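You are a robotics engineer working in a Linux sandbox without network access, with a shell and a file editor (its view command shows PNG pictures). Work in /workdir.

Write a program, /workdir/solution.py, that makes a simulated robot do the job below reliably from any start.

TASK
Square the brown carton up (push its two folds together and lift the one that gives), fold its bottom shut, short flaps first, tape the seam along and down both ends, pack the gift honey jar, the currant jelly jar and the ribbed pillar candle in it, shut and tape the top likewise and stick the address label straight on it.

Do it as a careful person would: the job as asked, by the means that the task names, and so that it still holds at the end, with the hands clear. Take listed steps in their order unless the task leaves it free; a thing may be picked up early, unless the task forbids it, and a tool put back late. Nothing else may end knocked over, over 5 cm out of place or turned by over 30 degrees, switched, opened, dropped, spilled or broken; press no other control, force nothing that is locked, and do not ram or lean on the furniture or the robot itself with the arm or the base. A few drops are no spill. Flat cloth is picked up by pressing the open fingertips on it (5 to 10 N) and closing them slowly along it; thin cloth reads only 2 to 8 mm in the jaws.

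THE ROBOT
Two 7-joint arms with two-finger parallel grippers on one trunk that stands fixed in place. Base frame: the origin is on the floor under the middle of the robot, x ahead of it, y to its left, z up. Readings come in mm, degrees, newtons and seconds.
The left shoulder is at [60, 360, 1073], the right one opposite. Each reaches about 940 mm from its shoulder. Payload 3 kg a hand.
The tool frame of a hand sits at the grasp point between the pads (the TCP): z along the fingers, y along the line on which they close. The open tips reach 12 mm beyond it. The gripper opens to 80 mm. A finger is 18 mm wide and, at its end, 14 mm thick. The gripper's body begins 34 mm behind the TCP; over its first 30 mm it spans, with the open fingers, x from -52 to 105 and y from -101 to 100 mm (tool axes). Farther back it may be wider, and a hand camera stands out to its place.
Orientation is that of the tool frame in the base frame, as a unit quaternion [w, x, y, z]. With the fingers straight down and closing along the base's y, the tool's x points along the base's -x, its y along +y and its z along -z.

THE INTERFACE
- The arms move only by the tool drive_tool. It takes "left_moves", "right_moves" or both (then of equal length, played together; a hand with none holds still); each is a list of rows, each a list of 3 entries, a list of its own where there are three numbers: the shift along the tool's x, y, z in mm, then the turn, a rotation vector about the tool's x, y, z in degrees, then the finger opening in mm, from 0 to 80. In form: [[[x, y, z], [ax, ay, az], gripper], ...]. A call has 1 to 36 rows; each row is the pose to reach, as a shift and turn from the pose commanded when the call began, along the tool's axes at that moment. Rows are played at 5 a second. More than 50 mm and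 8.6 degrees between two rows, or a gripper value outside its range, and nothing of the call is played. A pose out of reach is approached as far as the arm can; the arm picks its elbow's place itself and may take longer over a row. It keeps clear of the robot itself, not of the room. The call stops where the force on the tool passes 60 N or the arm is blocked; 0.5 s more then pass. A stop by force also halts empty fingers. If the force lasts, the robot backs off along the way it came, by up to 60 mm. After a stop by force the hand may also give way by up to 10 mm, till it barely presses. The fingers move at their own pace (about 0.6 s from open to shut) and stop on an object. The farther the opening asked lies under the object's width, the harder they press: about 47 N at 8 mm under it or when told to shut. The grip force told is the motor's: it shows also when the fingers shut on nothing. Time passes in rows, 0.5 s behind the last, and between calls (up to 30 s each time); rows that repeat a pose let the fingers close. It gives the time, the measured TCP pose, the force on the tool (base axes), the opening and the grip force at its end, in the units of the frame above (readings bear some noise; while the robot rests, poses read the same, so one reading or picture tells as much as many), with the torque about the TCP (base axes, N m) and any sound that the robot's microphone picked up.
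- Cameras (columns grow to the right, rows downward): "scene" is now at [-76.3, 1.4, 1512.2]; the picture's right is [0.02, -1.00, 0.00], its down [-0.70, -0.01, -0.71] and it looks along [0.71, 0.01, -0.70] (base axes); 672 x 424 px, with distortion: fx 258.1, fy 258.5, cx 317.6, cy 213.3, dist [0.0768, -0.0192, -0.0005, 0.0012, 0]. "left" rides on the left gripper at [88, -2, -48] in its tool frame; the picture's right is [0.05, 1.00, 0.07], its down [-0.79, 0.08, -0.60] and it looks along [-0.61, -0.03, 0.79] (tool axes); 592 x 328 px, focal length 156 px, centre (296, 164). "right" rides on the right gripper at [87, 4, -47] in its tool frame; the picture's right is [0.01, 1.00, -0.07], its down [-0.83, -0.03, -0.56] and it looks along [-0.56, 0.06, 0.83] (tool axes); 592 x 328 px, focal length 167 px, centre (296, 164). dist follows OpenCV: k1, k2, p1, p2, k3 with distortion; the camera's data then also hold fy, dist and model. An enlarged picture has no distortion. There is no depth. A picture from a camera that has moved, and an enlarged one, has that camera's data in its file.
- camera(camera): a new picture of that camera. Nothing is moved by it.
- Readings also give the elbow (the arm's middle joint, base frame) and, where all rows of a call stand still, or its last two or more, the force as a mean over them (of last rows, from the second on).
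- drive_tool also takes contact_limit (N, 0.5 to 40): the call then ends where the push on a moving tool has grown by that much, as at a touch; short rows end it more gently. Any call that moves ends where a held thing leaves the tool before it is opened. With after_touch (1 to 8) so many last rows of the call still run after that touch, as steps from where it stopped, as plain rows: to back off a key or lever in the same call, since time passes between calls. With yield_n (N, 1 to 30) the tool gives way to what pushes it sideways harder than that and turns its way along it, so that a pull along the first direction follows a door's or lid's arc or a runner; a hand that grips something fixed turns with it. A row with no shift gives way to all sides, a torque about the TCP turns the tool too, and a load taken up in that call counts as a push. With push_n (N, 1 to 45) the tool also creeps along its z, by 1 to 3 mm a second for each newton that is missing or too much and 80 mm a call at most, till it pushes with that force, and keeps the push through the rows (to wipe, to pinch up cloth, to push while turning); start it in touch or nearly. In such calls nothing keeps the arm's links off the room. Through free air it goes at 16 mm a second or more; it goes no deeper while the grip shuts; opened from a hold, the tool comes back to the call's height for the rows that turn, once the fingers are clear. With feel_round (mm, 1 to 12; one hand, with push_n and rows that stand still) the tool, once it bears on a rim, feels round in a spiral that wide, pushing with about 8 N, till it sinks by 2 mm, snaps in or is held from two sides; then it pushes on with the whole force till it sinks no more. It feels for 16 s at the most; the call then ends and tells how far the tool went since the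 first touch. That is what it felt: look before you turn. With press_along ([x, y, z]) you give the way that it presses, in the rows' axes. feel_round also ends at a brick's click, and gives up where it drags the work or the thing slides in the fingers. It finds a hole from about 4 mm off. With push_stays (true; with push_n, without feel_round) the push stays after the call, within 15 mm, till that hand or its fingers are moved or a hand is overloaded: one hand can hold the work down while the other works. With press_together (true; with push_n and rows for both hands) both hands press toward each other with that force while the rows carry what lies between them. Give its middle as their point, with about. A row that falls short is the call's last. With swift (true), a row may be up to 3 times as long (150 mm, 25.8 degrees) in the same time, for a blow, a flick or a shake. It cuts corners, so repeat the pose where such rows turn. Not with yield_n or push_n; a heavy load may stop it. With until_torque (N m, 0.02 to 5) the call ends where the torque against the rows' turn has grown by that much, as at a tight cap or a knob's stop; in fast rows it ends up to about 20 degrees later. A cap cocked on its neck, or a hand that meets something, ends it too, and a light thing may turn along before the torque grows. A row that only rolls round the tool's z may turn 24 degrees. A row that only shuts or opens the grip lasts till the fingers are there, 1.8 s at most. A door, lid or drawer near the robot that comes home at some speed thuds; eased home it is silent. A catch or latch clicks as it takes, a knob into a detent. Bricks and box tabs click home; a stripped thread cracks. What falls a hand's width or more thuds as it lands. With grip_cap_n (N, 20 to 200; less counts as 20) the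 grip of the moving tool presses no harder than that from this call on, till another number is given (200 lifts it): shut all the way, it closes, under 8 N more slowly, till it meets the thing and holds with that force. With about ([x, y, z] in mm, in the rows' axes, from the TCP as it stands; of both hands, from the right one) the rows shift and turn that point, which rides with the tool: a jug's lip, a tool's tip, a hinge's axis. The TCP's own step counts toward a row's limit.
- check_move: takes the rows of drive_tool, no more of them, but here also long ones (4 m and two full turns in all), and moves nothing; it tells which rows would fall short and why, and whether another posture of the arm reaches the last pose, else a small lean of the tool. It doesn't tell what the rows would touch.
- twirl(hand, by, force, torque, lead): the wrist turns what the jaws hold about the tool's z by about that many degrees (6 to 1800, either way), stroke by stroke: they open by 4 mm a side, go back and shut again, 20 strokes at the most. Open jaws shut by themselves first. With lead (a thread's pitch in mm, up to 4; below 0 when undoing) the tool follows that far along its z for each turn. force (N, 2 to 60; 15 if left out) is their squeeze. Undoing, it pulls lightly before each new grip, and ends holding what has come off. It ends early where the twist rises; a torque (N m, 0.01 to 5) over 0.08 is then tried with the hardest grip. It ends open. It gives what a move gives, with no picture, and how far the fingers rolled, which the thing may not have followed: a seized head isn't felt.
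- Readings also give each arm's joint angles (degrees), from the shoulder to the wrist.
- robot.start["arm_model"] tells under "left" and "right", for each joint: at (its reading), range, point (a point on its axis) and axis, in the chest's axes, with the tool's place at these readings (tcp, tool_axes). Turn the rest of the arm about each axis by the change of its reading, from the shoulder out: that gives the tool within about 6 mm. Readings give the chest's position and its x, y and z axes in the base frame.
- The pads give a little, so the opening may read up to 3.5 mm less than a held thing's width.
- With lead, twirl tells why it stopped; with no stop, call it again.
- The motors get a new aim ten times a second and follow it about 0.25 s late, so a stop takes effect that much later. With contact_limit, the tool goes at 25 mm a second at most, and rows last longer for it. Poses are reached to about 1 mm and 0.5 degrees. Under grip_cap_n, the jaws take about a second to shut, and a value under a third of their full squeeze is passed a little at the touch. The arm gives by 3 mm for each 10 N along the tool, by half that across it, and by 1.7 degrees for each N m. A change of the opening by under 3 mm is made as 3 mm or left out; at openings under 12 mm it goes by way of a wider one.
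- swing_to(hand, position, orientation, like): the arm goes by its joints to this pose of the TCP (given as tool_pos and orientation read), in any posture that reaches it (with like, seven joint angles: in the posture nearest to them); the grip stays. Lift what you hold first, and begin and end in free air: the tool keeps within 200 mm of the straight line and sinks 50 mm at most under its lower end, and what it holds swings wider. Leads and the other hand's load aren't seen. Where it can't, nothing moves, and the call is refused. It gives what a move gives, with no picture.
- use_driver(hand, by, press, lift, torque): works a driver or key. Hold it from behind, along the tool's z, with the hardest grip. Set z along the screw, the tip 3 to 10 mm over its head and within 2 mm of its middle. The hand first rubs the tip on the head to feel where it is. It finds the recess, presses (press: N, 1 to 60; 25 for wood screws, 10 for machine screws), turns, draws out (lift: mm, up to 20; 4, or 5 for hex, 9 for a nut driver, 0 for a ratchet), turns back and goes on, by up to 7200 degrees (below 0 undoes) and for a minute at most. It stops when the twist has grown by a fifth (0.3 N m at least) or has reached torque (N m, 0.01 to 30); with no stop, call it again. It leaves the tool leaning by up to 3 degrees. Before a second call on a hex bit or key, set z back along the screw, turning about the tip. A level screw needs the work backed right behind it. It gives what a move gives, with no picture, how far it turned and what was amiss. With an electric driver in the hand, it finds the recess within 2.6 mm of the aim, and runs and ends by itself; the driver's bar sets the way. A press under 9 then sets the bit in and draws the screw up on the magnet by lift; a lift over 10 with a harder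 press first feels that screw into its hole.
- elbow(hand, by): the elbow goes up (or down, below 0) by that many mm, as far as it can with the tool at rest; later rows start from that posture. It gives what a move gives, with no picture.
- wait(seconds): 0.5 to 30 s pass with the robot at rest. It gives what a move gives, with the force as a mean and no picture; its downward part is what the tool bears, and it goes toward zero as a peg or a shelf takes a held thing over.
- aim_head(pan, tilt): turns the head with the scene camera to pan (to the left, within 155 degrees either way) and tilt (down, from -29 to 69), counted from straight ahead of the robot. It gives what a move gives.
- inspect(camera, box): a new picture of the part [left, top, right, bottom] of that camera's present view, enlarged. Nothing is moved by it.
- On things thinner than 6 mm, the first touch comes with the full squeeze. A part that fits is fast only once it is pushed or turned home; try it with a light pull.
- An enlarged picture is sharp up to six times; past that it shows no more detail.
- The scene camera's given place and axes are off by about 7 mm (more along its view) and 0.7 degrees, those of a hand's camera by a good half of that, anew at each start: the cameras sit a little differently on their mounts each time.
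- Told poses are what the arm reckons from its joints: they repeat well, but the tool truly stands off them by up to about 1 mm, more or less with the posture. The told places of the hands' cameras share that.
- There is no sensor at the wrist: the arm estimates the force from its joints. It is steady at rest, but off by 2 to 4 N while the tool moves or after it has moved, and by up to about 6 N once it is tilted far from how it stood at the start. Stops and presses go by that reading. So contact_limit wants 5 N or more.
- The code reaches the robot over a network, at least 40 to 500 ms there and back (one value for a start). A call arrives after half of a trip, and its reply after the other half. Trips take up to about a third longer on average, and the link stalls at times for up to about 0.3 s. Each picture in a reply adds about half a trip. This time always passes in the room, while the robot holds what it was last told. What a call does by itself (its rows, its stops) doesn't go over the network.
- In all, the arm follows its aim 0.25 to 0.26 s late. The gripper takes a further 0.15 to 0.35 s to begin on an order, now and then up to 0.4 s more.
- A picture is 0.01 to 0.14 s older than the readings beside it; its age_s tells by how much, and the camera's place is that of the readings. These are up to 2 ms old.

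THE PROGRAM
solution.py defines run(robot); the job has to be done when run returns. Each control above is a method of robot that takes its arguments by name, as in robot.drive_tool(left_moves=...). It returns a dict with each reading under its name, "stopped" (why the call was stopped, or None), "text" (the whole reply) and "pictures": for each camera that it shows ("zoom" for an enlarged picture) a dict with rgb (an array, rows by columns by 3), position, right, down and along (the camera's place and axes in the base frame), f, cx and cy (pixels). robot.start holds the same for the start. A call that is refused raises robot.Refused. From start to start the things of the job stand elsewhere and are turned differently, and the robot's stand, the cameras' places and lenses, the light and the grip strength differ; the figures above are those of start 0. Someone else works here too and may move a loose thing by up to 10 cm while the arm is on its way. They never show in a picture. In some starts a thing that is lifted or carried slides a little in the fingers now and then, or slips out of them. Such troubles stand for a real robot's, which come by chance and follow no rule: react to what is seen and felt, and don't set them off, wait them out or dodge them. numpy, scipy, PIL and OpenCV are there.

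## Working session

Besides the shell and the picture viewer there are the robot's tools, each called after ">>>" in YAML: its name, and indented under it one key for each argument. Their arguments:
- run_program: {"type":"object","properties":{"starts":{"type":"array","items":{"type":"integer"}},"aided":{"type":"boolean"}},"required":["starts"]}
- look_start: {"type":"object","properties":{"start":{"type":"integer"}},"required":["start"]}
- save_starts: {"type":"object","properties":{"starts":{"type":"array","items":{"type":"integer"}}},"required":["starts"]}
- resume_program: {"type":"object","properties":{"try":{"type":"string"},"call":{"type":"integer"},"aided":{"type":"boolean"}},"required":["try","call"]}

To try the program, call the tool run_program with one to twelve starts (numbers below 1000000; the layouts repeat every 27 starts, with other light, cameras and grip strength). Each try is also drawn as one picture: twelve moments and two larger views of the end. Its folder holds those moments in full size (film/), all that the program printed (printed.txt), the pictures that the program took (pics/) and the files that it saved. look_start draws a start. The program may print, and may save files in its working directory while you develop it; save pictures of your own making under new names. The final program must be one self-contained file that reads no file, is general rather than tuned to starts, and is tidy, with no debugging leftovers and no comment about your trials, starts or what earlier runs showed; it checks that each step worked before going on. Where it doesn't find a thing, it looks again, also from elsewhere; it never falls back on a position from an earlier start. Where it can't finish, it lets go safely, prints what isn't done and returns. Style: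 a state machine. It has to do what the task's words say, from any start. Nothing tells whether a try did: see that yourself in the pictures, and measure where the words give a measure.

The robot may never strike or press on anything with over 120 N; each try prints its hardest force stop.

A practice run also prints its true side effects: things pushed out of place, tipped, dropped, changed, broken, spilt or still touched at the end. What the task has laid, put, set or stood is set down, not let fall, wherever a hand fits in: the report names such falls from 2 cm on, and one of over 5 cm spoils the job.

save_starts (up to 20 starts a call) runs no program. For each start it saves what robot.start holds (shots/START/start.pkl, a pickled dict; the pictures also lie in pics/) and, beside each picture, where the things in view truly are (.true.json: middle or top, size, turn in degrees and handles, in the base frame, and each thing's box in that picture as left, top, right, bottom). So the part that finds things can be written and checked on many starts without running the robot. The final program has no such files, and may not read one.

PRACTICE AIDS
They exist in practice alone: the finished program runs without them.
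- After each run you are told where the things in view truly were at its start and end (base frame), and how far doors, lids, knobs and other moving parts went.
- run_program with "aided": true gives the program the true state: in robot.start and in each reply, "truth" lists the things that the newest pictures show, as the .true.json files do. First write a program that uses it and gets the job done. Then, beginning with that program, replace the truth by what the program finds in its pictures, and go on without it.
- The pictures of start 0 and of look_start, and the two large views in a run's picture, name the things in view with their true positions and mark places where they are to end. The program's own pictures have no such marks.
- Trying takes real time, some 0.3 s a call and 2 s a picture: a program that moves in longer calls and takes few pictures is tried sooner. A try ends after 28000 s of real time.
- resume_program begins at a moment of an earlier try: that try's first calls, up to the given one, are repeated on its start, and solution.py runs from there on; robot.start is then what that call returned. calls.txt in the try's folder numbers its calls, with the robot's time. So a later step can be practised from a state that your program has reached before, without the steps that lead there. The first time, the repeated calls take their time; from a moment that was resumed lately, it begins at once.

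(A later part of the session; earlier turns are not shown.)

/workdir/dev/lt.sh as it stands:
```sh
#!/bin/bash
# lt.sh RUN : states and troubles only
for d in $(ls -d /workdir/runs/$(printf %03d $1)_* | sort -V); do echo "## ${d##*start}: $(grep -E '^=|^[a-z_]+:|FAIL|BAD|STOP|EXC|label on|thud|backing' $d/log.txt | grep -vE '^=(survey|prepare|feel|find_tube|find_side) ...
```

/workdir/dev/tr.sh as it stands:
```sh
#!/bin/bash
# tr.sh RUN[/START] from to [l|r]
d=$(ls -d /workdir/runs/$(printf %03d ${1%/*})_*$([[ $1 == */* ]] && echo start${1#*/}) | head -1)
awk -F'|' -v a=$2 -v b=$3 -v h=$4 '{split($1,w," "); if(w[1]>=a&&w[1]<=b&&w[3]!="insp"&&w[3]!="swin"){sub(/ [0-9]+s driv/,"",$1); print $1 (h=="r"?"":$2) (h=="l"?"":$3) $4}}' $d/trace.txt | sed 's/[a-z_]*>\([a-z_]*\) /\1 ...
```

>>> run_program:
  starts: [0,1,2,3,4,6,9,13,14,17]
  aided: true

```text
start 0: the program ran to its end; ended at 608 s after 308 calls; force stops 0; side effects: none; picture: runs/086_start0/film.png
truly, at the start (base frame, mm): brown carton middle [772.0, -215.0, 745.0], turned -96.0 degrees; gift honey jar middle [678.0, 147.0, 778.0], turned 37.0 degrees; brown carton inside top [730.0, -211.0, 826.0], turned -96.0 degrees; currant jelly jar middle [652.0, -59.0, 778.0], turned 50.0 degrees; ribbed pillar candle middle [758.0, 200.0, 773.0], turned -77.0 degrees; address label middle [835.0, 16.0, 818.0], turned -85.0 degrees; brown carton back bottom flap middle [666.0, -365.0, 754.0], turned to 0.0 degrees (shut 90.0, open 0.0); parcel string ball middle [819.0, 265.0, 773.0], turned -55.0 degrees; brown carton right bottom flap middle [667.0, -395.0, 747.0], turned to -0.0 degrees (shut 90.0, open 0.0); brown carton front bottom flap middle [683.0, -206.0, 745.0],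 turned to 0.0 degrees (shut 90.0, open 0.0); brown carton left bottom flap middle [691.0, -176.0, 751.0], turned to 0.0 degrees (shut 90.0, open 0.0); brown carton back wall middle [755.0, -374.0, 754.0], turned to 178.0 degrees (shut 90.0, open 0.0)
truly, at the end (base frame, mm): brown carton middle [670.0, -247.0, 872.0], turned -29.0 degrees; gift honey jar middle [678.0, 147.0, 778.0], turned 37.0 degrees; brown carton inside top [709.0, -175.0, 914.0], turned -29.0 degrees; currant jelly jar middle [583.0, 162.0, 778.0], turned 50.0 degrees; ribbed pillar candle middle [758.0, 200.0, 773.0], turned -77.0 degrees; address label middle [835.0, 16.0, 818.0], turned -85.0 degrees
truly, parts that move: brown carton back bottom flap turns from 90 (shut) to 0 (open) degrees: 0 at the start, -5 to 90.3 on the way, 90.3 at the end; brown carton right bottom flap turns from 90 (shut) to 0 (open) degrees: -0 at the start, -0 to 115 on the way, 90 at the end; brown carton front bottom flap turns from 90 (shut) to 0 (open) degrees: 0 at the start, -134.6 to 90.3 on the way, 90.2 at the end; brown carton left bottom flap turns from 90 (shut) to 0 (open) degrees: 0 at the start, 0 to 113.9 on the way, 90 at the end; brown carton back wall turns from 90 (shut) to 0 (open) degrees: 178 at the start, 45 to 178 on the way, 92.3 at the end; brown carton back top flap turns from 90 (shut) to 0 (open) degrees: 0 at the start, -0.9 to 16.8 on the way, 7 at the end; brown carton left wall turns from 90 (shut) to 0 (open) degrees: 2 at the start, 2 to 135 on the way, 87.7 at the end; brown carton front top flap turns from 90 (shut) to 0 (open) degrees: 0 at the start, -4.2 to 5.5 on the way, -0 at the end

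start 1: the program ran to its end; ended at 1290 s after 601 calls; force stops 0; side effects: none; picture: runs/086_start1/film.png
truly, at the start (base frame, mm): brown carton middle [719.0, -215.0, 745.0], turned -92.0 degrees; gift honey jar middle [610.0, 0.0, 779.0], turned -150.0 degrees; brown carton inside top [677.0, -214.0, 827.0], turned -92.0 degrees; currant jelly jar middle [874.0, 180.0, 779.0], turned -144.0 degrees; ribbed pillar candle middle [697.0, 44.0, 774.0], turned -92.0 degrees; address label middle [831.0, 14.0, 819.0], turned -125.0 degrees; parcel string ball middle [766.0, 198.0, 774.0], turned -38.0 degrees; brown carton back bottom flap middle [626.0, -372.0, 755.0], turned to 0.0 degrees (shut 90.0, open 0.0); brown carton back wall middle [715.0, -375.0, 755.0], turned to 178.0 degrees (shut 90.0, open 0.0); label feeder middle [852.0, -1.0, 781.0], turned -125.0 degrees; brown carton front bottom flap middle [630.0, -212.0, 745.0], turned to 0.0 degrees (shut 90.0, open 0.0); brown carton left bottom flap middle [635.0, -182.0, 752.0], turned to 0.0 degrees (shut 90.0, open 0.0); brown carton back top flap middle [804.0, -377.0, 755.0], turned to 0.0 degrees (shut 90.0, open 0.0); brown carton left wall middle [720.0, -185.0, 752.0], turned to 2.0 degrees (shut 90.0, open 0.0); red tape gun middle [704.0, -648.0, 773.0], turned -39.0 degrees; brown carton front top flap middle [808.0, -217.0, 745.0], turned to 0.0 degrees (shut 90.0, open 0.0)
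truly, at the end (base frame, mm): brown carton middle [702.0, -82.0, 793.0], turned -30.0 degrees; gift honey jar middle [699.0, -182.0, 786.0], turned -152.0 degrees; brown carton inside top [661.0, -152.0, 751.0], turned -30.0 degrees; currant jelly jar middle [615.0, -132.0, 786.0], turned -145.0 degrees; ribbed pillar candle middle [680.0, -115.0, 777.0], turned -92.0 degrees; address label middle [675.0, -113.0, 844.0], turned -120.0 degrees
truly, parts that move: brown carton back bottom flap turns from 90 (shut) to 0 (open) degrees: 0 at the start, -6.3 to 90.3 on the way, 90 at the end; brown carton back wall turns from 90 (shut) to 0 (open) degrees: 178 at the start, 45 to 178 on the way, 91.5 at the end; brown carton front bottom flap turns from 90 (shut) to 0 (open) degrees: 0 at the start, -134.3 to 90.3 on the way, 90 at the end; brown carton left bottom flap turns from 90 (shut) to 0 (open) degrees: 0 at the start, -0.6 to 117.9 on the way, 89.7 at the end; brown carton back top flap turns from 90 (shut) to 0 (open) degrees: 0 at the start, -135 to 90.3 on the way, 90.1 at the end; brown carton left wall turns from 90 (shut) to 0 (open) degrees: 2 at the start, 2 to 135 on the way, 88.5 at the end; brown carton front top flap turns from 90 (shut) to 0 (open) degrees: 0 at the start, -98.9 to 90.3 on the way, 90.2 at the end; brown carton left top flap turns from 90 (shut) to 0 (open) degrees: 0 at the start, -39.8 to 101 on the way, 89.9 at the end

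start 2: the program ran to its end; ended at 412 s after 311 calls; force stops 0; side effects: none; picture: runs/086_start2/film.png
truly, at the start (base frame, mm): brown carton middle [696.0, -253.0, 751.0], turned -98.0 degrees; gift honey jar middle [735.0, -83.0, 784.0], turned 71.0 degrees; brown carton inside top [654.0, -247.0, 833.0], turned -98.0 degrees; currant jelly jar middle [754.0, 133.0, 784.0], turned 48.0 degrees; ribbed pillar candle middle [701.0, 3.0, 779.0], turned 50.0 degrees; address label middle [849.0, 11.0, 825.0], turned -117.0 degrees; parcel string ball middle [737.0, 223.0, 779.0], turned -70.0 degrees; brown carton back bottom flap middle [585.0, -399.0, 761.0], turned to 0.0 degrees (shut 90.0, open 0.0); brown carton front bottom flap middle [608.0, -240.0, 751.0], turned to 0.0 degrees (shut 90.0, open 0.0); label feeder middle [872.0, -1.0, 787.0], turned -117.0 degrees; brown carton back wall middle [673.0, -411.0, 761.0], turned to 178.0 degrees (shut 90.0, open 0.0); brown carton left bottom flap middle [616.0, -211.0, 758.0], turned to 0.0 degrees (shut 90.0, open 0.0); brown carton left wall middle [700.0, -223.0, 758.0], turned to 2.0 degrees (shut 90.0, open 0.0); brown carton back top flap middle [761.0, -424.0, 761.0], turned to 0.0 degrees (shut 90.0, open 0.0); brown carton front top flap middle [784.0, -266.0, 751.0], turned to 0.0 degrees (shut 90.0, open 0.0); brown carton left top flap middle [784.0, -236.0, 758.0], turned to 0.0 degrees (shut 90.0, open 0.0)
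truly, at the end (base frame, mm): brown carton middle [696.0, -253.0, 751.0], turned -98.0 degrees; gift honey jar middle [590.0, 239.0, 784.0], turned 71.0 degrees; brown carton inside top [654.0, -247.0, 833.0], turned -98.0 degrees; currant jelly jar middle [754.0, 133.0, 784.0], turned 48.0 degrees; ribbed pillar candle middle [583.0, 151.0, 779.0], turned 50.0 degrees; address label middle [849.0, 11.0, 825.0], turned -117.0 degrees
truly, parts that move: brown carton back bottom flap turns from 90 (shut) to 0 (open) degrees: 0 at the start, 0 to 0 on the way, 0 at the end; brown carton front bottom flap turns from 90 (shut) to 0 (open) degrees: 0 at the start, 0 to 0 on the way, 0 at the end; brown carton back wall turns from 90 (shut) to 0 (open) degrees: 178 at the start, 178 to 178 on the way, 178 at the end; brown carton left bottom flap turns from 90 (shut) to 0 (open) degrees: 0 at the start, 0 to 0 on the way, 0 at the end; brown carton left wall turns from 90 (shut) to 0 (open) degrees: 2 at the start, 2 to 2 on the way, 2 at the end; brown carton back top flap turns from 90 (shut) to 0 (open) degrees: 0 at the start, 0 to 0 on the way, 0 at the end; brown carton front top flap turns from 90 (shut) to 0 (open) degrees: 0 at the start, 0 to 0 on the way, 0 at the end; brown carton left top flap turns from 90 (shut) to 0 (open) degrees: 0 at the start, 0 to 0 on the way, 0 at the end

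start 3: the program ran to its end; ended at 823 s after 451 calls; force stops 0; side effects: none; picture: runs/086_start3/film.png
truly, at the start (base frame, mm): brown carton middle [680.0, -236.0, 741.0], turned -79.0 degrees; gift honey jar middle [690.0, -37.0, 774.0], turned 170.0 degrees; brown carton inside top [639.0, -245.0, 823.0], turned -79.0 degrees; currant jelly jar middle [639.0, 101.0, 774.0], turned -45.0 degrees; ribbed pillar candle middle [598.0, 13.0, 769.0], turned 45.0 degrees; address label middle [861.0, -31.0, 815.0], turned -98.0 degrees; brown carton left bottom flap middle [591.0, -224.0, 748.0], turned to 0.0 degrees (shut 90.0, open 0.0); brown carton front bottom flap middle [593.0, -254.0, 741.0], turned to 0.0 degrees (shut 90.0, open 0.0); brown carton back bottom flap middle [625.0, -411.0, 751.0], turned to 0.0 degrees (shut 90.0, open 0.0); brown carton left wall middle [674.0, -207.0, 748.0], turned to 2.0 degrees (shut 90.0, open 0.0); brown carton back wall middle [712.0, -393.0, 751.0], turned to 178.0 degrees (shut 90.0, open 0.0)
truly, at the end (base frame, mm): brown carton middle [609.0, -68.0, 789.0], turned -17.0 degrees; gift honey jar middle [587.0, -158.0, 778.0], turned 170.0 degrees; brown carton inside top [584.0, -146.0, 747.0], turned -17.0 degrees; currant jelly jar middle [637.0, -180.0, 782.0], turned -35.0 degrees; ribbed pillar candle middle [586.0, 172.0, 769.0], turned 45.0 degrees; address label middle [861.0, -31.0, 815.0], turned -98.0 degrees
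truly, parts that move: brown carton left bottom flap turns from 90 (shut) to 0 (open) degrees: 0 at the start, 0 to 118.2 on the way, 89.7 at the end; brown carton front bottom flap turns from 90 (shut) to 0 (open) degrees: 0 at the start, -131.7 to 90.3 on the way, 90 at the end; brown carton back bottom flap turns from 90 (shut) to 0 (open) degrees: 0 at the start, -8.7 to 90.3 on the way, 90 at the end; brown carton left wall turns from 90 (shut) to 0 (open) degrees: 2 at the start, 2 to 135 on the way, 88.2 at the end; brown carton back wall turns from 90 (shut) to 0 (open) degrees: 178 at the start, 45 to 178 on the way, 91.8 at the end; brown carton back top flap turns from 90 (shut) to 0 (open) degrees: 0 at the start, -135.6 to 6.1 on the way, -71.2 at the end; brown carton front top flap turns from 90 (shut) to 0 (open) degrees: 0 at the start, -97.2 to 4.5 on the way, -49.5 at the end; brown carton left top flap turns from 90 (shut) to 0 (open) degrees: 0 at the start, 0 to 117 on the way, 64.4 at the end

start 4: the program ran to its end; ended at 222 s after 140 calls; force stops 0; side effects: none; picture: runs/086_start4/film.png
truly, at the start (base frame, mm): brown carton middle [705.0, -210.0, 742.0], turned -73.0 degrees; gift honey jar middle [625.0, 153.0, 775.0], turned -2.0 degrees; brown carton inside top [665.0, -223.0, 823.0], turned -73.0 degrees; currant jelly jar middle [647.0, 36.0, 775.0], turned -65.0 degrees; ribbed pillar candle middle [747.0, 155.0, 770.0], turned -5.0 degrees; address label middle [799.0, 15.0, 815.0], turned -82.0 degrees; brown carton left bottom flap middle [615.0, -207.0, 748.0], turned to 0.0 degrees (shut 90.0, open 0.0); brown carton front bottom flap middle [620.0, -237.0, 742.0], turned to 0.0 degrees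 (shut 90.0, open 0.0); brown carton left wall middle [696.0, -181.0, 748.0], turned to 2.0 degrees (shut 90.0, open 0.0); parcel string ball middle [755.0, 330.0, 770.0], turned -30.0 degrees; brown carton back bottom flap middle [668.0, -389.0, 751.0], turned to 0.0 degrees (shut 90.0, open 0.0); brown carton back wall middle [753.0, -363.0, 751.0], turned to 178.0 degrees (shut 90.0, open 0.0); label feeder middle [825.0, 19.0, 777.0], turned -82.0 degrees; brown carton left top flap middle [777.0, -156.0, 748.0], turned to 0.0 degrees (shut 90.0, open 0.0); brown carton front top flap middle [790.0, -184.0, 742.0], turned to 0.0 degrees (shut 90.0, open 0.0); brown carton back top flap middle [838.0, -336.0, 751.0], turned to 0.0 degrees (shut 90.0, open 0.0)
truly, at the end (base frame, mm): brown carton middle [705.0, -210.0, 742.0], turned -73.0 degrees; gift honey jar middle [625.0, 153.0, 775.0], turned -2.0 degrees; brown carton inside top [665.0, -223.0, 823.0], turned -73.0 degrees; currant jelly jar middle [565.0, 245.0, 775.0], turned -65.0 degrees; ribbed pillar candle middle [747.0, 155.0, 770.0], turned -5.0 degrees; address label middle [799.0, 15.0, 815.0], turned -82.0 degrees
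truly, parts that move: brown carton left bottom flap turns from 90 (shut) to 0 (open) degrees: 0 at the start, 0 to 0 on the way, 0 at the end; brown carton front bottom flap turns from 90 (shut) to 0 (open) degrees: 0 at the start, 0 to 0 on the way, 0 at the end; brown carton left wall turns from 90 (shut) to 0 (open) degrees: 2 at the start, 2 to 2 on the way, 2 at the end; brown carton back bottom flap turns from 90 (shut) to 0 (open) degrees: 0 at the start, 0 to 0 on the way, 0 at the end; brown carton back wall turns from 90 (shut) to 0 (open) degrees: 178 at the start, 178 to 178 on the way, 178 at the end; brown carton left top flap turns from 90 (shut) to 0 (open) degrees: 0 at the start, 0 to 0 on the way, 0 at the end; brown carton front top flap turns from 90 (shut) to 0 (open) degrees: 0 at the start, 0 to 0 on the way, 0 at the end; brown carton back top flap turns from 90 (shut) to 0 (open) degrees: 0 at the start, 0 to 0 on the way, 0 at the end

start 6: the program ran to its end; ended at 194 s after 149 calls; force stops 0; side effects: none; picture: runs/086_start6/film.png
truly, at the start (base frame, mm): brown carton middle [717.0, -391.0, 748.0], turned -71.0 degrees; gift honey jar middle [776.0, 47.0, 782.0], turned 165.0 degrees; brown carton inside top [677.0, -405.0, 830.0], turned -71.0 degrees; currant jelly jar middle [683.0, 3.0, 782.0], turned 177.0 degrees; ribbed pillar candle middle [695.0, -139.0, 777.0], turned 160.0 degrees; address label middle [871.0, -102.0, 822.0], turned -94.0 degrees; brown carton left bottom flap middle [626.0, -390.0, 755.0], turned to 0.0 degrees (shut 90.0, open 0.0); brown carton front bottom flap middle [633.0, -420.0, 748.0], turned to 0.0 degrees (shut 90.0, open 0.0); brown carton back bottom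 flap middle [685.0, -571.0, 758.0], turned to 0.0 degrees (shut 90.0, open 0.0); brown carton left wall middle [707.0, -363.0, 755.0], turned to 2.0 degrees (shut 90.0, open 0.0); label feeder middle [897.0, -104.0, 784.0], turned -94.0 degrees; brown carton back wall middle [769.0, -542.0, 758.0], turned to 178.0 degrees (shut 90.0, open 0.0); parcel string ball middle [876.0, 200.0, 777.0], turned -80.0 degrees; brown carton left top flap middle [787.0, -335.0, 755.0], turned to 0.0 degrees (shut 90.0, open 0.0); brown carton front top flap middle [801.0, -362.0, 748.0], turned to 0.0 degrees (shut 90.0, open 0.0); brown carton back top flap middle [853.0, -513.0, 758.0], turned to 0.0 degrees (shut 90.0, open 0.0)
truly, at the end (base frame, mm): brown carton middle [582.0, -312.0, 748.0], turned -74.0 degrees; gift honey jar middle [776.0, 47.0, 782.0], turned 165.0 degrees; brown carton inside top [542.0, -323.0, 830.0], turned -74.0 degrees; currant jelly jar middle [653.0, 87.0, 782.0], turned 177.0 degrees; ribbed pillar candle middle [652.0, 179.0, 777.0], turned 160.0 degrees; address label middle [871.0, -102.0, 822.0], turned -94.0 degrees
truly, parts that move: brown carton left bottom flap turns from 90 (shut) to 0 (open) degrees: 0 at the start, 0 to 0 on the way, 0 at the end; brown carton front bottom flap turns from 90 (shut) to 0 (open) degrees: 0 at the start, 0 to 0 on the way, 0 at the end; brown carton back bottom flap turns from 90 (shut) to 0 (open) degrees: 0 at the start, 0 to 0 on the way, 0 at the end; brown carton left wall turns from 90 (shut) to 0 (open) degrees: 2 at the start, 2 to 2 on the way, 2 at the end; brown carton back wall turns from 90 (shut) to 0 (open) degrees: 178 at the start, 178 to 178 on the way, 178 at the end; brown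 carton left top flap turns from 90 (shut) to 0 (open) degrees: 0 at the start, 0 to 0 on the way, 0 at the end; brown carton front top flap turns from 90 (shut) to 0 (open) degrees: 0 at the start, 0 to 0 on the way, 0 at the end; brown carton back top flap turns from 90 (shut) to 0 (open) degrees: 0 at the start, 0 to 0.5 on the way, 0.5 at the end

start 9: the program ran to its end; ended at 65 s after 61 calls; force stops 0; side effects: none; picture: runs/086_start9/film.png
truly, at the start (base frame, mm): gift honey jar middle [807.0, 313.0, 765.0], turned -30.0 degrees; brown carton inside top [646.0, -42.0, 814.0], turned -86.0 degrees; currant jelly jar middle [709.0, 159.0, 765.0], turned -72.0 degrees; ribbed pillar candle middle [638.0, 315.0, 760.0], turned -141.0 degrees; address label middle [903.0, 125.0, 805.0], turned -94.0 degrees; brown carton front bottom flap middle [599.0, -45.0, 732.0], turned to 0.0 degrees (shut 90.0, open 0.0); brown carton left bottom flap middle [601.0, -15.0, 739.0], turned to 0.0 degrees (shut 90.0, open 0.0); brown carton back bottom flap middle [611.0, -205.0, 741.0], turned to 0.0 degrees (shut 90.0, open 0.0); brown carton left wall middle [686.0, -9.0, 739.0], turned to 2.0 degrees (shut 90.0, open 0.0); brown carton back wall middle [699.0, -198.0, 741.0], turned to 178.0 degrees (shut 90.0, open 0.0); brown carton left top flap middle [770.0, -3.0, 739.0], turned to 0.0 degrees (shut 90.0, open 0.0); brown carton front top flap middle [776.0, -32.0, 732.0], turned to 0.0 degrees (shut 90.0, open 0.0); brown carton back top flap middle [788.0, -192.0, 741.0], turned to 0.0 degrees (shut 90.0, open 0.0); parcel string ball middle [789.0, 449.0, 760.0], turned -117.0 degrees
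truly, at the end (base frame, mm): brown carton middle [688.0, -39.0, 732.0], turned -86.0 degrees; gift honey jar middle [807.0, 313.0, 765.0], turned -30.0 degrees; brown carton inside top [646.0, -42.0, 814.0], turned -86.0 degrees; currant jelly jar middle [709.0, 159.0, 765.0], turned -72.0 degrees; ribbed pillar candle middle [638.0, 315.0, 760.0], turned -141.0 degrees; address label middle [903.0, 125.0, 805.0], turned -94.0 degrees
truly, parts that move: brown carton front bottom flap turns from 90 (shut) to 0 (open) degrees: 0 at the start, 0 to 0 on the way, 0 at the end; brown carton left bottom flap turns from 90 (shut) to 0 (open) degrees: 0 at the start, 0 to 0 on the way, 0 at the end; brown carton back bottom flap turns from 90 (shut) to 0 (open) degrees: 0 at the start, 0 to 0 on the way, 0 at the end; brown carton left wall turns from 90 (shut) to 0 (open) degrees: 2 at the start, 2 to 2 on the way, 2 at the end; brown carton back wall turns from 90 (shut) to 0 (open) degrees: 178 at the start, 178 to 178 on the way, 178 at the end; brown carton left top flap turns from 90 (shut) to 0 (open) degrees: 0 at the start, 0 to 0 on the way, 0 at the end; brown carton front top flap turns from 90 (shut) to 0 (open) degrees: 0 at the start, 0 to 0 on the way, 0 at the end; brown carton back top flap turns from 90 (shut) to 0 (open) degrees: 0 at the start, 0 to 0 on the way, 0 at the end

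start 13: the program ran to its end; ended at 656 s after 311 calls; force stops 0; side effects: none; picture: runs/086_start13/film.png
truly, at the start (base frame, mm): gift honey jar middle [698.0, 105.0, 773.0], turned 61.0 degrees; brown carton inside top [683.0, -311.0, 821.0], turned -97.0 degrees; currant jelly jar middle [591.0, 45.0, 773.0], turned -144.0 degrees; ribbed pillar candle middle [569.0, -91.0, 768.0], turned -152.0 degrees; address label middle [782.0, -66.0, 813.0], turned -80.0 degrees; brown carton back bottom flap middle [616.0, -464.0, 749.0], turned to 0.0 degrees (shut 90.0, open 0.0); brown carton right bottom flap middle [616.0, -494.0, 742.0], turned to -0.0 degrees (shut 90.0, open 0.0); brown carton front bottom flap middle [636.0, -305.0, 740.0], turned to 0.0 degrees (shut 90.0, open 0.0); brown carton back wall middle [704.0, -475.0, 749.0], turned to 178.0 degrees (shut 90.0, open 0.0); brown carton left bottom flap middle [644.0, -276.0, 746.0], turned to 0.0 degrees (shut 90.0, open 0.0); brown carton left wall middle [728.0, -286.0, 746.0], turned to 2.0 degrees (shut 90.0, open 0.0); brown carton back top flap middle [793.0, -486.0, 749.0], turned to 0.0 degrees (shut 90.0, open 0.0)
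truly, at the end (base frame, mm): brown carton middle [624.0, -259.0, 867.0], turned -26.0 degrees; gift honey jar middle [698.0, 105.0, 773.0], turned 61.0 degrees; brown carton inside top [661.0, -185.0, 909.0], turned -26.0 degrees; currant jelly jar middle [629.0, 176.0, 773.0], turned -143.0 degrees; ribbed pillar candle middle [634.0, 272.0, 768.0], turned -147.0 degrees; address label middle [782.0, -66.0, 813.0], turned -80.0 degrees
truly, parts that move: brown carton back bottom flap turns from 90 (shut) to 0 (open) degrees: 0 at the start, -4.6 to 90.3 on the way, 90 at the end; brown carton right bottom flap turns from 90 (shut) to 0 (open) degrees: -0 at the start, -0 to 116.8 on the way, 89.7 at the end; brown carton front bottom flap turns from 90 (shut) to 0 (open) degrees: 0 at the start, -135.9 to 90.3 on the way, 90 at the end; brown carton back wall turns from 90 (shut) to 0 (open) degrees: 178 at the start, 45 to 178 on the way, 92.1 at the end; brown carton left bottom flap turns from 90 (shut) to 0 (open) degrees: 0 at the start, 0 to 116.5 on the way, 89.7 at the end; brown carton left wall turns from 90 (shut) to 0 (open) degrees: 2 at the start, 2 to 135 on the way, 87.9 at the end; brown carton back top flap turns from 90 (shut) to 0 (open) degrees: 0 at the start, -1.4 to 11.8 on the way, -0.5 at the end; brown carton front top flap turns from 90 (shut) to 0 (open) degrees: 0 at the start, -2.3 to 2.6 on the way, 2.3 at the end

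start 14: the program ran to its end; ended at 1367 s after 634 calls; force stops 0; side effects: none; picture: runs/086_start14/film.png
truly, at the start (base frame, mm): gift honey jar middle [664.0, -61.0, 766.0], turned 17.0 degrees; brown carton inside top [696.0, -310.0, 815.0], turned -87.0 degrees; currant jelly jar middle [886.0, 61.0, 766.0], turned -82.0 degrees; ribbed pillar candle middle [720.0, 119.0, 761.0], turned 103.0 degrees; address label middle [851.0, -83.0, 807.0], turned -108.0 degrees; brown carton left bottom flap middle [652.0, -282.0, 740.0], turned to 0.0 degrees (shut 90.0, open 0.0); brown carton front bottom flap middle [650.0, -313.0, 733.0], turned to 0.0 degrees (shut 90.0, open 0.0); brown carton left wall middle [736.0, -277.0, 740.0], turned to 2.0 degrees (shut 90.0, open 0.0); brown carton back bottom flap middle [659.0, -472.0, 743.0], turned to 0.0 degrees (shut 90.0, open 0.0); brown carton back wall middle [748.0, -467.0, 743.0], turned to 178.0 degrees (shut 90.0, open 0.0)
truly, at the end (base frame, mm): brown carton middle [723.0, -124.0, 781.0], turned -29.0 degrees; gift honey jar middle [640.0, -174.0, 773.0], turned 15.0 degrees; brown carton inside top [684.0, -196.0, 739.0], turned -29.0 degrees; currant jelly jar middle [730.0, -213.0, 773.0], turned -96.0 degrees; ribbed pillar candle middle [704.0, -157.0, 765.0], turned 99.0 degrees; address label middle [699.0, -161.0, 831.0], turned -119.0 degrees
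truly, parts that move: brown carton left bottom flap turns from 90 (shut) to 0 (open) degrees: 0 at the start, -0.5 to 114.1 on the way, 89.7 at the end; brown carton front bottom flap turns from 90 (shut) to 0 (open) degrees: 0 at the start, -135.3 to 90.3 on the way, 90 at the end; brown carton left wall turns from 90 (shut) to 0 (open) degrees: 2 at the start, 2 to 135 on the way, 88.3 at the end; brown carton back bottom flap turns from 90 (shut) to 0 (open) degrees: 0 at the start, -4.7 to 90.3 on the way, 90 at the end; brown carton back wall turns from 90 (shut) to 0 (open) degrees: 178 at the start, 45 to 178 on the way, 91.7 at the end; brown carton back top flap turns from 90 (shut) to 0 (open) degrees: 0 at the start, -135.2 to 90.3 on the way, 90.1 at the end; brown carton front top flap turns from 90 (shut) to 0 (open) degrees: 0 at the start, -99.4 to 90.3 on the way, 90.2 at the end; brown carton left top flap turns from 90 (shut) to 0 (open) degrees: 0 at the start, -41.4 to 101 on the way, 89.9 at the end

start 17: the program ran to its end; ended at 1209 s after 612 calls; force stops 0; side effects: none; picture: runs/086_start17/film.png
truly, at the start (base frame, mm): gift honey jar middle [710.0, 127.0, 773.0], turned -62.0 degrees; brown carton inside top [684.0, -120.0, 821.0], turned -81.0 degrees; currant jelly jar middle [751.0, 347.0, 773.0], turned -91.0 degrees; ribbed pillar candle middle [637.0, 105.0, 768.0], turned -123.0 degrees; address label middle [871.0, 158.0, 813.0], turned -89.0 degrees; brown carton left bottom flap middle [638.0, -96.0, 746.0], turned to 0.0 degrees (shut 90.0, open 0.0); brown carton front bottom flap middle [638.0, -127.0, 740.0], turned to 0.0 degrees (shut 90.0, open 0.0); brown carton back bottom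 flap middle [662.0, -285.0, 749.0], turned to 0.0 degrees (shut 90.0, open 0.0); brown carton right bottom flap middle [671.0, -314.0, 742.0], turned to -0.0 degrees (shut 90.0, open 0.0); brown carton left wall middle [722.0, -83.0, 746.0], turned to 2.0 degrees (shut 90.0, open 0.0); brown carton back wall middle [750.0, -271.0, 749.0], turned to 178.0 degrees (shut 90.0, open 0.0); parcel string ball middle [750.0, 454.0, 768.0], turned -117.0 degrees; brown carton left top flap middle [805.0, -71.0, 746.0], turned to 0.0 degrees (shut 90.0, open 0.0); brown carton front top flap middle [814.0, -100.0, 740.0], turned to 0.0 degrees (shut 90.0, open 0.0)
truly, at the end (base frame, mm): brown carton middle [730.0, -82.0, 788.0], turned -24.0 degrees; gift honey jar middle [652.0, -145.0, 780.0], turned -58.0 degrees; brown carton inside top [696.0, -157.0, 746.0], turned -24.0 degrees; currant jelly jar middle [742.0, -183.0, 780.0], turned -87.0 degrees; ribbed pillar candle middle [713.0, -118.0, 771.0], turned -118.0 degrees; address label middle [713.0, -127.0, 838.0], turned -114.0 degrees
truly, parts that move: brown carton left bottom flap turns from 90 (shut) to 0 (open) degrees: 0 at the start, -1 to 116.5 on the way, 89.7 at the end; brown carton front bottom flap turns from 90 (shut) to 0 (open) degrees: 0 at the start, -135.4 to 90.3 on the way, 90 at the end; brown carton back bottom flap turns from 90 (shut) to 0 (open) degrees: 0 at the start, -6.5 to 90.3 on the way, 90 at the end; brown carton right bottom flap turns from 90 (shut) to 0 (open) degrees: -0 at the start, -0 to 116.2 on the way, 89.7 at the end; brown carton left wall turns from 90 (shut) to 0 (open) degrees: 2 at the start, 2 to 135 on the way, 88.1 at the end; brown carton back wall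 turns from 90 (shut) to 0 (open) degrees: 178 at the start, 45 to 178 on the way, 91.9 at the end; brown carton left top flap turns from 90 (shut) to 0 (open) degrees: 0 at the start, -42 to 101 on the way, 90 at the end; brown carton front top flap turns from 90 (shut) to 0 (open) degrees: 0 at the start, -99.3 to 90.3 on the way, 90.2 at the end
```

```bash
cd /workdir/dev; cp -r src bak/src_086; ./lt.sh 86 120 | cut -c1-1100
```

```text
## 0: cwa@30 nud@57 squ@75 sup@93 lyin 693,-99,-26,88 fit 0.25 FAIL spr@106 fsh@125 flo@156 fgu@180 tap@191 cta@255 tov@265 turn_over: the flap is not in the jaws ['require(bot.gap("right") > 2, "the flap is no'] @275 tov@284 turn_over: the flap is not in the jaws ['require(bot.gap("right") > 2, "the flap is no'] @295 tov@304 turn_over: the arms cannot reach the work ['script = bot.begin(scripts)'] @304 == end @306 t=607 
## 1: cwa@30 cwa@57 nud@85 squ@103 sup@121 lyin 667,-106,-26,88 fit 0.20 FAIL spr@134 fsh@153 flo@183 fgu@206 tap@217 cta@287 tov@297 spr@318 pac@342 pac@363 pac@383 pac@402 pac@421 fsh@421 flo@449 fgu@470 tap@481 cta@551 mro@561 tla@563 sla@570 cla@597 label on lid -3,5,0 turn 0.3 == end @599 t=1287 
## 2: cwa@30 cwa@57 cwa@74 cwa@90 good pil [583.0, 151.0, 779.0]0 FAIL good pil [583.0, 151.0, 779.0]0 FAIL cwa@109 cwa@136 cwa@153 cwa@169 cwa@185 cwa@201 cwa@217 cwa@233 cwa@249 cwa@265 cwa@281 cwa@297 survey: the work does not get on [] @303 survey: the work does not get on [] @305 survey: the work does not get on [] @307 == end @309 t=411 
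## 3: cwa@30 cwa@57 clear_way: the honey jar is not in the jaws ['self.move_aside(min(self.in_way, key=lambda g'] @64 fgo@69 cwa@80 squ@108 sup@126 lyin 663,-105,-26,88 fit 0.24 FAIL spr@139 fsh@158 flo@188 fgu@212 tap@223 cta@292 tov@302 spr@324 pac@351 pac@372 good hon [592.0, -158.0, 778.0]0 FAIL good hon [592.0, -158.0, 778.0]0 FAIL good hon [592.0, -158.0, 778.0]0 FAIL good hon [592.0, -158.0, 778.0]0 FAIL pack: the honey jar does not stand where it was set down ['self.carry(good, place, scripts)'] @397 fgo@401 pac@402 good hon [592.0, -158.0, 778.0]0 FAIL good hon [592.0, -158.0, 778.0]0 FAIL pac@414 pack: a hand met something in its way ['self.carry(good, place, scripts)'] @419 fgo@423 pac@424 good hon [587.0, -158.0, 778.0]0 FAIL good hon [587.0, -158.0, 778.0]0 FAIL good hon [587.0, -158.0, 778.0]0 FAIL pack: the honey jar is not to be seen from the right hand ['self.carry(good, place, scripts)'] @432 fgo@436 pac@437 good hon [587.0, -158.0, 778.0]0 FAIL good hon [587.0, -158.0, 778.0]0 FAIL good hon [587.0, -158.0, 778.0]0 FAIL pack: the honey jar is not to be seen from the
## 4:  lyin 705,-211,-73,88 fit 0.26 FAIL labe ? FAIL gun ? FAIL cwa@40 lyin 705,-211,-73,88 fit 0.26 FAIL labe ? FAIL gun ? FAIL nud@77 lyin 705,-211,-73,2 fit 0.28 FAIL nudge: the carton is not to be seen as it should be ['self.approach_flat(script)'] @80 lyin 705,-211,-73,88 fit 0.25 FAIL labe ? FAIL gun ? FAIL nud@104 lyin 705,-211,-73,2 fit 0.27 FAIL nudge: the carton is not to be seen as it should be ['self.approach_flat(script)'] @107 lyin 705,-211,-73,88 fit 0.25 FAIL labe ? FAIL gun ? FAIL nud@131 lyin 705,-211,-73,2 fit 0.28 FAIL nudge: the carton is not to be seen as it should be ['self.approach_flat(script)'] @134 == end @138 t=221 
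## 6: cwa@30 cwa@57 nud@85 nud@103 survey: there is no room to open the carton ['require(self.opening, "there is no room to op'] @121 survey: there is no room to open the carton ['require(self.opening, "there is no room to op'] @133 survey: there is no room to open the carton ['require(self.opening, "there is no room to op'] @145 == end @147 t=194 
## 9: cwa@30 clear_way: there is no room for the jelly jar ['self.move_aside(min(self.in_way, key=lambda g'] @31 fgo@33 cwa@43 clear_way: there is no room for the jelly jar ['self.move_aside(min(self.in_way, key=lambda g'] @44 fgo@46 cwa@56 clear_way: there is no room for the jelly jar ['self.move_aside(min(self.in_way, key=lambda g'] @57 == end @59 t=64 
## 13: cwa@30 cwa@46 cwa@73 nud@101 nud@119 squ@137 sup@155 lyin 669,-146,-26,88 fit 0.32 FAIL spr@168 fsh@187 flo@217 fgu@242 tap@253 [272] climb:20 r 813,-259,1126 F1,1,1 g0 heard: snap, thud STOP row 6 (right hand): the held thing left the tool; the tape: stopped in row 6 (right hand): the held thing left the tool; the commande ['run.climb()'] @272 fca@278 hsh@281 fgu@286 gun ? FAIL fetch_gun: the arms cannot reach the work ['self.taping = script = bot.begin([tape_script'] @291 fgu@293 gun ? FAIL fetch_gun: the arms cannot reach the work ['self.taping = script = bot.begin([tape_script'] @298 fgu@300 gun ? FAIL fetch_gun: the arms cannot reach the work ['self.taping = script = bot.begin([tape_script'] @305 == end @309 t=655 
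## 14: cwa@30 nud@57 squ@75 sup@93 lyin 681,-146,-26,88 fit 0.25 FAIL spr@106 fsh@125 flo@151 fgu@173 tap@184 cta@253 tov@263 spr@285 pac@310 pac@331 pac@351 pac@371 pac@391 pac@410 pac@418 good pil [665.0, 16.0, 761.0]0 FAIL pack: the pillar candle is not to be seen from the right hand ['self.carry(good, place, scripts)'] @422 fgo@426 pac@427 pac@434 pac@452 fsh@452 flo@481 fgu@504 tap@515 cta@584 mro@594 tla@596 sla@603 cla@630 label on lid -1,-0,0 turn -0.5 == end @632 t=1364 
## 17: cwa@30 cwa@57 nud@85 squ@103 sup@121 lyin 699,-104,-26,88 fit 0.27 FAIL spr@134 fsh@153 flo@184 fgu@209 tap@220 cta@286 tov@296 spr@317 pac@341 good hon [645.0, -140.0, 780.0]0 FAIL good hon [645.0, -140.0, 780.0]0 FAIL good hon [645.0, -140.0, 780.0]0 FAIL good hon [645.0, -140.0, 780.0]0 FAIL pack: the honey jar does not stand where it was set down ['self.carry(good, place, scripts)'] @367 fgo@371 good hon [645.0, -140.0, 780.0]0 FAIL pac@375 pac@395 pac@414 pac@433 pac@452 fsh@452 flo@480 fgu@504 tap@515 cta@583 mro@593 tla@595 sla@602 stick_label: the arms cannot reach the work ['dabbing = bot.begin([{"hold": lefts([bot.aim['] @603 cla@608 label on lid 5,-5,0 turn 0.3 == end @610 t=1206 
```

```bash
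cd /workdir/dev; ./tr.sh 86/13 246 273 r; echo; ./tr.sh 86/0 266 276; grep -A3 '=check_tape' ../runs/086_start0/log.txt; head -8 ../runs/086_start4/log.txt;  head -5 ../runs/084_start4/log.txt
```

```text
247 fetch_gun approach r* 707,-718,916 F0,0,1 T-0.1,0,0.2 g63.6/0 
249 fetch_gun approach r* 707,-719,812 F1,1,1 T-0.2,0,0.1 g63.6/0 
250 gently reach r* 707,-720,766 F0,1,0 T-0.1,0,0.2 g63.6/0 
251 jaws r* 707,-719,766 F2,1,1 T-0.2,0.3,0.1 g22.0/58 
252 fetch_gun lift r* 707,-719,915 F0,1,-4 T-0.4,0.3,0.1 g22.0/58 
253 fetch_gun bring r* 610,-404,1042 F0,2,-2 T-0.1,-0.1,0.2 g22.0/58 
254 bear r 609,-404,1044 F1,2,-3 T-0.1,-0.1,0.2 g22.0/58 
255 bear r 609,-404,1044 F1,2,-3 T-0.1,-0.1,0.2 g22.0/58 
256 tape true up r* 662,-307,1043 F-2,0,-3 T-0.4,-0.2,0 g22.0/58 
257 tape rise r* 665,-322,1141 F1,2,-4 T-0.1,-0.2,0.1 g22.0/58 
258 land r* 694,-268,1141 F0,3,-3 T-0.1,0,0 g22.0/58 
259 tape>land>touch r* 695,-268,1116 F0,2,1 T0,-0.2,0.1 g22.0/58 TOUCH
260 tape>land>bear r 694,-268,1115 F0,2,0 T-0.1,-0.2,0.1 g22.0/58 
261 tape>land>bear r 694,-268,1115 F0,2,-1 T-0.1,-0.2,0.1 g22.0/58 
262 tape>land>bear r 694,-268,1115 F0,2,-2 T-0.1,-0.2,0.1 g22.0/58 
263 climb r* 694,-268,1144 F0,2,-4 T0,-0.2,-0.1 g22.0/58 
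264 climb r* 820,-264,1058 F1,2,-3 T-0.2,-0.1,0.2 g22.0/58 
265 climb r* 814,-261,1058 F2,3,-3 T-0.1,-0.1,0.2 g22.0/58 
266 climb r* 808,-259,1059 F3,0,-3 T-0.3,-0.6,0.1 g22.0/58 heard: rip
267 climb r* 809,-260,1059 F5,0,-3 T-0.5,-1.0,0 g22.0/58 
268 climb r* 809,-260,1073 F5,-1,-4 T-0.5,-0.9,0 g22.0/57 heard: rip
269 climb r* 809,-261,1073 F6,-2,-4 T-0.7,-1.3,-0.1 g22.0/58 
270 climb r* 809,-261,1087 F6,-2,-4 T-0.6,-1.3,-0.2 g22.0/58 heard: rip
271 climb r* 808,-259,1103 F4,-1,1 T-0.3,-0.7,0 g22.0/58 heard: rip
272 climb r* 813,-259,1126 F1,1,1 T-0.3,-0.1,0.1 g0/44 heard: snap, thud stopped in row 6 (right hand): the held thing left the tool; the commanded pose is now the measured one STOP
273 566s wait back_off r 813,-259,1126 F1,1,2 T-0.3,-0.1,0.1 g0/44 

267 turn_over>swing l 600,149,1073 F-1,-1,0 T0.2,0,0 g50.2/0 r* 400,-450,1300 F2,4,-1 T-0.4,0,-0.1 g23.8/0 
269 turn_over approach l* 681,-100,944 F-1,-1,0 T0.1,0.1,0 g50.2/0 r* 584,-30,786 F2,2,0 T-0.2,-0.5,-0.1 g23.8/0 
270 turn_over brace l* 681,-99,936 F0,0,2 T0.2,0.1,0.1 g50.2/0 r 584,-30,786 F2,2,0 T-0.2,-0.5,-0.1 g23.8/0 
271 bear l* 681,-99,936 F-3,1,10 T0.2,0.2,0.1 g50.2/0 r 584,-30,786 F2,2,0 T-0.2,-0.5,-0.1 g23.8/0 
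272 bear l* 681,-99,936 F-6,2,20 T0.3,0.3,0.1 g50.2/0 r 584,-30,786 F2,2,0 T-0.2,-0.5,-0.1 g23.8/0 
273 bear l* 681,-99,936 F-9,6,27 T0.4,0.4,0 g50.2/0 r 584,-30,786 F2,2,0 T-0.2,-0.5,-0.1 g23.8/0 
274 turn_over reach l 684,-99,936 F3,1,24 T0.3,0.4,-0.1 g50.2/0 r* 598,-33,786 F-28,6,4 T-0.2,-0.5,-0.6 g24.6/3 
275 jaws l 689,-96,936 F15,1,21 T0.3,0.4,-0.3 g48.8/0 r* 602,-39,785 F-23,-1,4 T-0.1,-0.4,-0.4 g0/24 
276 540s wait back_off l 689,-96,936 F15,1,21 T0.3,0.5,-0.3 g48.8/0 r 602,-39,785 F-22,0,3 T-0.1,-0.4,-0.4 g0/24 
=check_tape@255
   upri 678,-155,-22,88 [nan,nan,nan,nan] tilt 90 e 1,-1,-0,0 [90,90,93,93] fit 0.44
=turn_over@265
turn_over: the flap is not in the jaws ['require(bot.gap("right") > 2, "the flap is no']  @275
=prepare@0
   cal scene 5 7 7.4,0.1,0.1,0.2,101.5,29.0
   cal left 2 2 0.0,-0.2,-0.2,-1.8,-2.0,1.2
   cal right 1 1 0.0,-0.1,0.0,-3.2,0.4,3.6
=feel_table@13
=survey@20
   lyin 705,-211,-73,88 fit 0.26 FAIL
   labe ? FAIL
=prepare@0
   cal scene 6 7 1.2,0.6,-0.1,-8.6,0.7,18.2
   cal left 2 2 0.1,0.1,0.4,-1.0,-3.1,-0.6
   cal right 1 1 0.0,-0.1,0.0,-3.0,0.1,3.7
=feel_table@13
```

View /workdir/runs/086_start13/film.png

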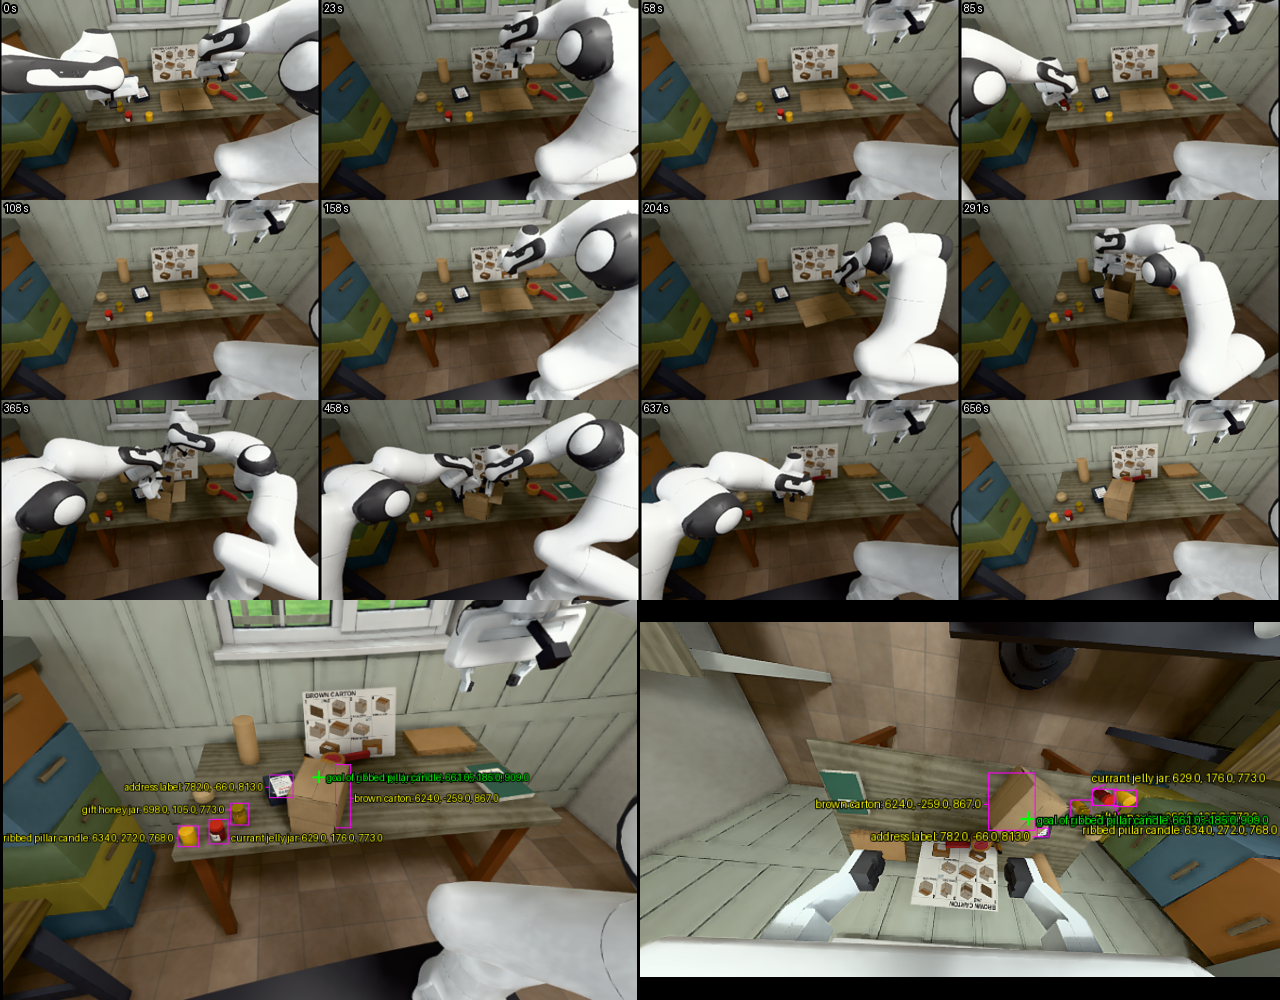

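```bash
cd /workdir/dev; grep -H "left the tool" ../runs/*/trace.txt ../runs/0[0-6]*/log.txt ../runs/07[0-4]*/log.txt 2>/dev/null | cut -c9-220; echo; ./tr.sh 84/4 262 272 r; for r in 79 81; do for d in ../runs/0${r}_*; do n=$(grep "left the tool" $d/trace.txt | head -1 | cut -d' ' -f1); [ -n "$n" ] && { echo $d; ./tr.sh $r/${d##*start} $((n-7)) $n r; }; done; done
```

```text
084_start0/trace.txt:38 49s driv clear_way>move_aside>carry carry | l* 652,-60,900 F-1,0,0 T0,-0.1,0 g25.2/0 | r 401,-450,1300 F1,3,-1 T-0.3,-0.2,-0.2 g80/0 | stopped in row 4 (left hand): the held thing left the
084_start4/trace.txt:271 601s driv back_off>put_back  | l 700,-101,934 F1,2,4 T-0.2,0,0 g50.3/0 | r* 784,-572,873 F0,3,0 T-0.3,0,0 g0/42 | heard: thud stopped in row 14 (right hand): the held thing left the tool;
086_start13/trace.txt:272 564s driv tape>climb  | l 586,-150,931 F4,4,5 T-0.2,0.5,-0.2 g36.1/0 | r* 813,-259,1126 F1,1,1 T-0.3,-0.1,0.1 g0/44 | heard: snap, thud stopped in row 6 (right hand): the held thing left
074_start0/log.txt: [31] carry:16 l 652,-60,825 F0,-0,1 g37 STOP  row 3 (left hand): the held thing left the tool; the commanded pose is now
074_start0/log.txt:clear_way: stopped in row 3 (left hand): the held thing left the tool; the comm ['self.move_aside(min(self.in_way, key=lambda g']
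074_start17/log.txt: [54] carry:17 l 710,124,902 F-0,0,0 g2 STOP  row 4 (left hand): the held thing left the tool; the commanded pose is now
074_start17/log.txt:clear_way: stopped in row 4 (left hand): the held thing left the tool; the comm ['self.move_aside(min(self.in_way, key=lambda g']
074_start17/log.txt: [202] fetch_gun:17 r 780,-525,845 F2,-2,2 g0 STOP  row 5 (right hand): the held thing left the tool; the commanded pose is no
074_start17/log.txt:fetch_gun: stopped in row 5 (right hand): the held thing left the tool; the com ['bot.both(script["lift"], step=20)']

262 tape>lean r* 458,-67,1046 F-1,8,-2 T0.3,0.7,0.2 g21.8/61 heard: rip
263 tape>lean r* 459,-67,1047 F-3,8,-3 T0.3,0.4,-0.1 g21.8/61 
264 tape>lean r* 458,-67,1046 F-2,8,-3 T0.5,0.7,0.2 g21.8/61 
265 tape>lean r* 460,-68,1047 F3,6,-3 T0,0,0.1 g21.8/61 
266 tape>lean r* 461,-69,1046 F3,6,-6 T0.2,0.4,0.1 g21.8/61 
267 tape>lean r* 461,-69,1046 F2,6,-6 T0.3,0.3,-0.1 g21.8/61 
268 tape>lean r* 461,-69,1047 F5,6,-6 T0.3,0.2,0.1 g21.8/61 
269 589s wait back_off r 461,-69,1047 F4,6,-6 T0.4,0.2,0.1 g21.8/61 
270 put_back r* 711,-458,1077 F2,3,-6 T0.1,0.4,0.1 g21.8/61 heard: snap
271 put_back r* 784,-572,873 F0,3,0 T-0.3,0,0 g0/42 heard: thud stopped in row 14 (right hand): the held thing left the tool; the commanded pose is now the measured one STOP
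272 603s wait back_off r 784,-572,874 F0,3,0 T-0.3,0,0 g0/41 
```

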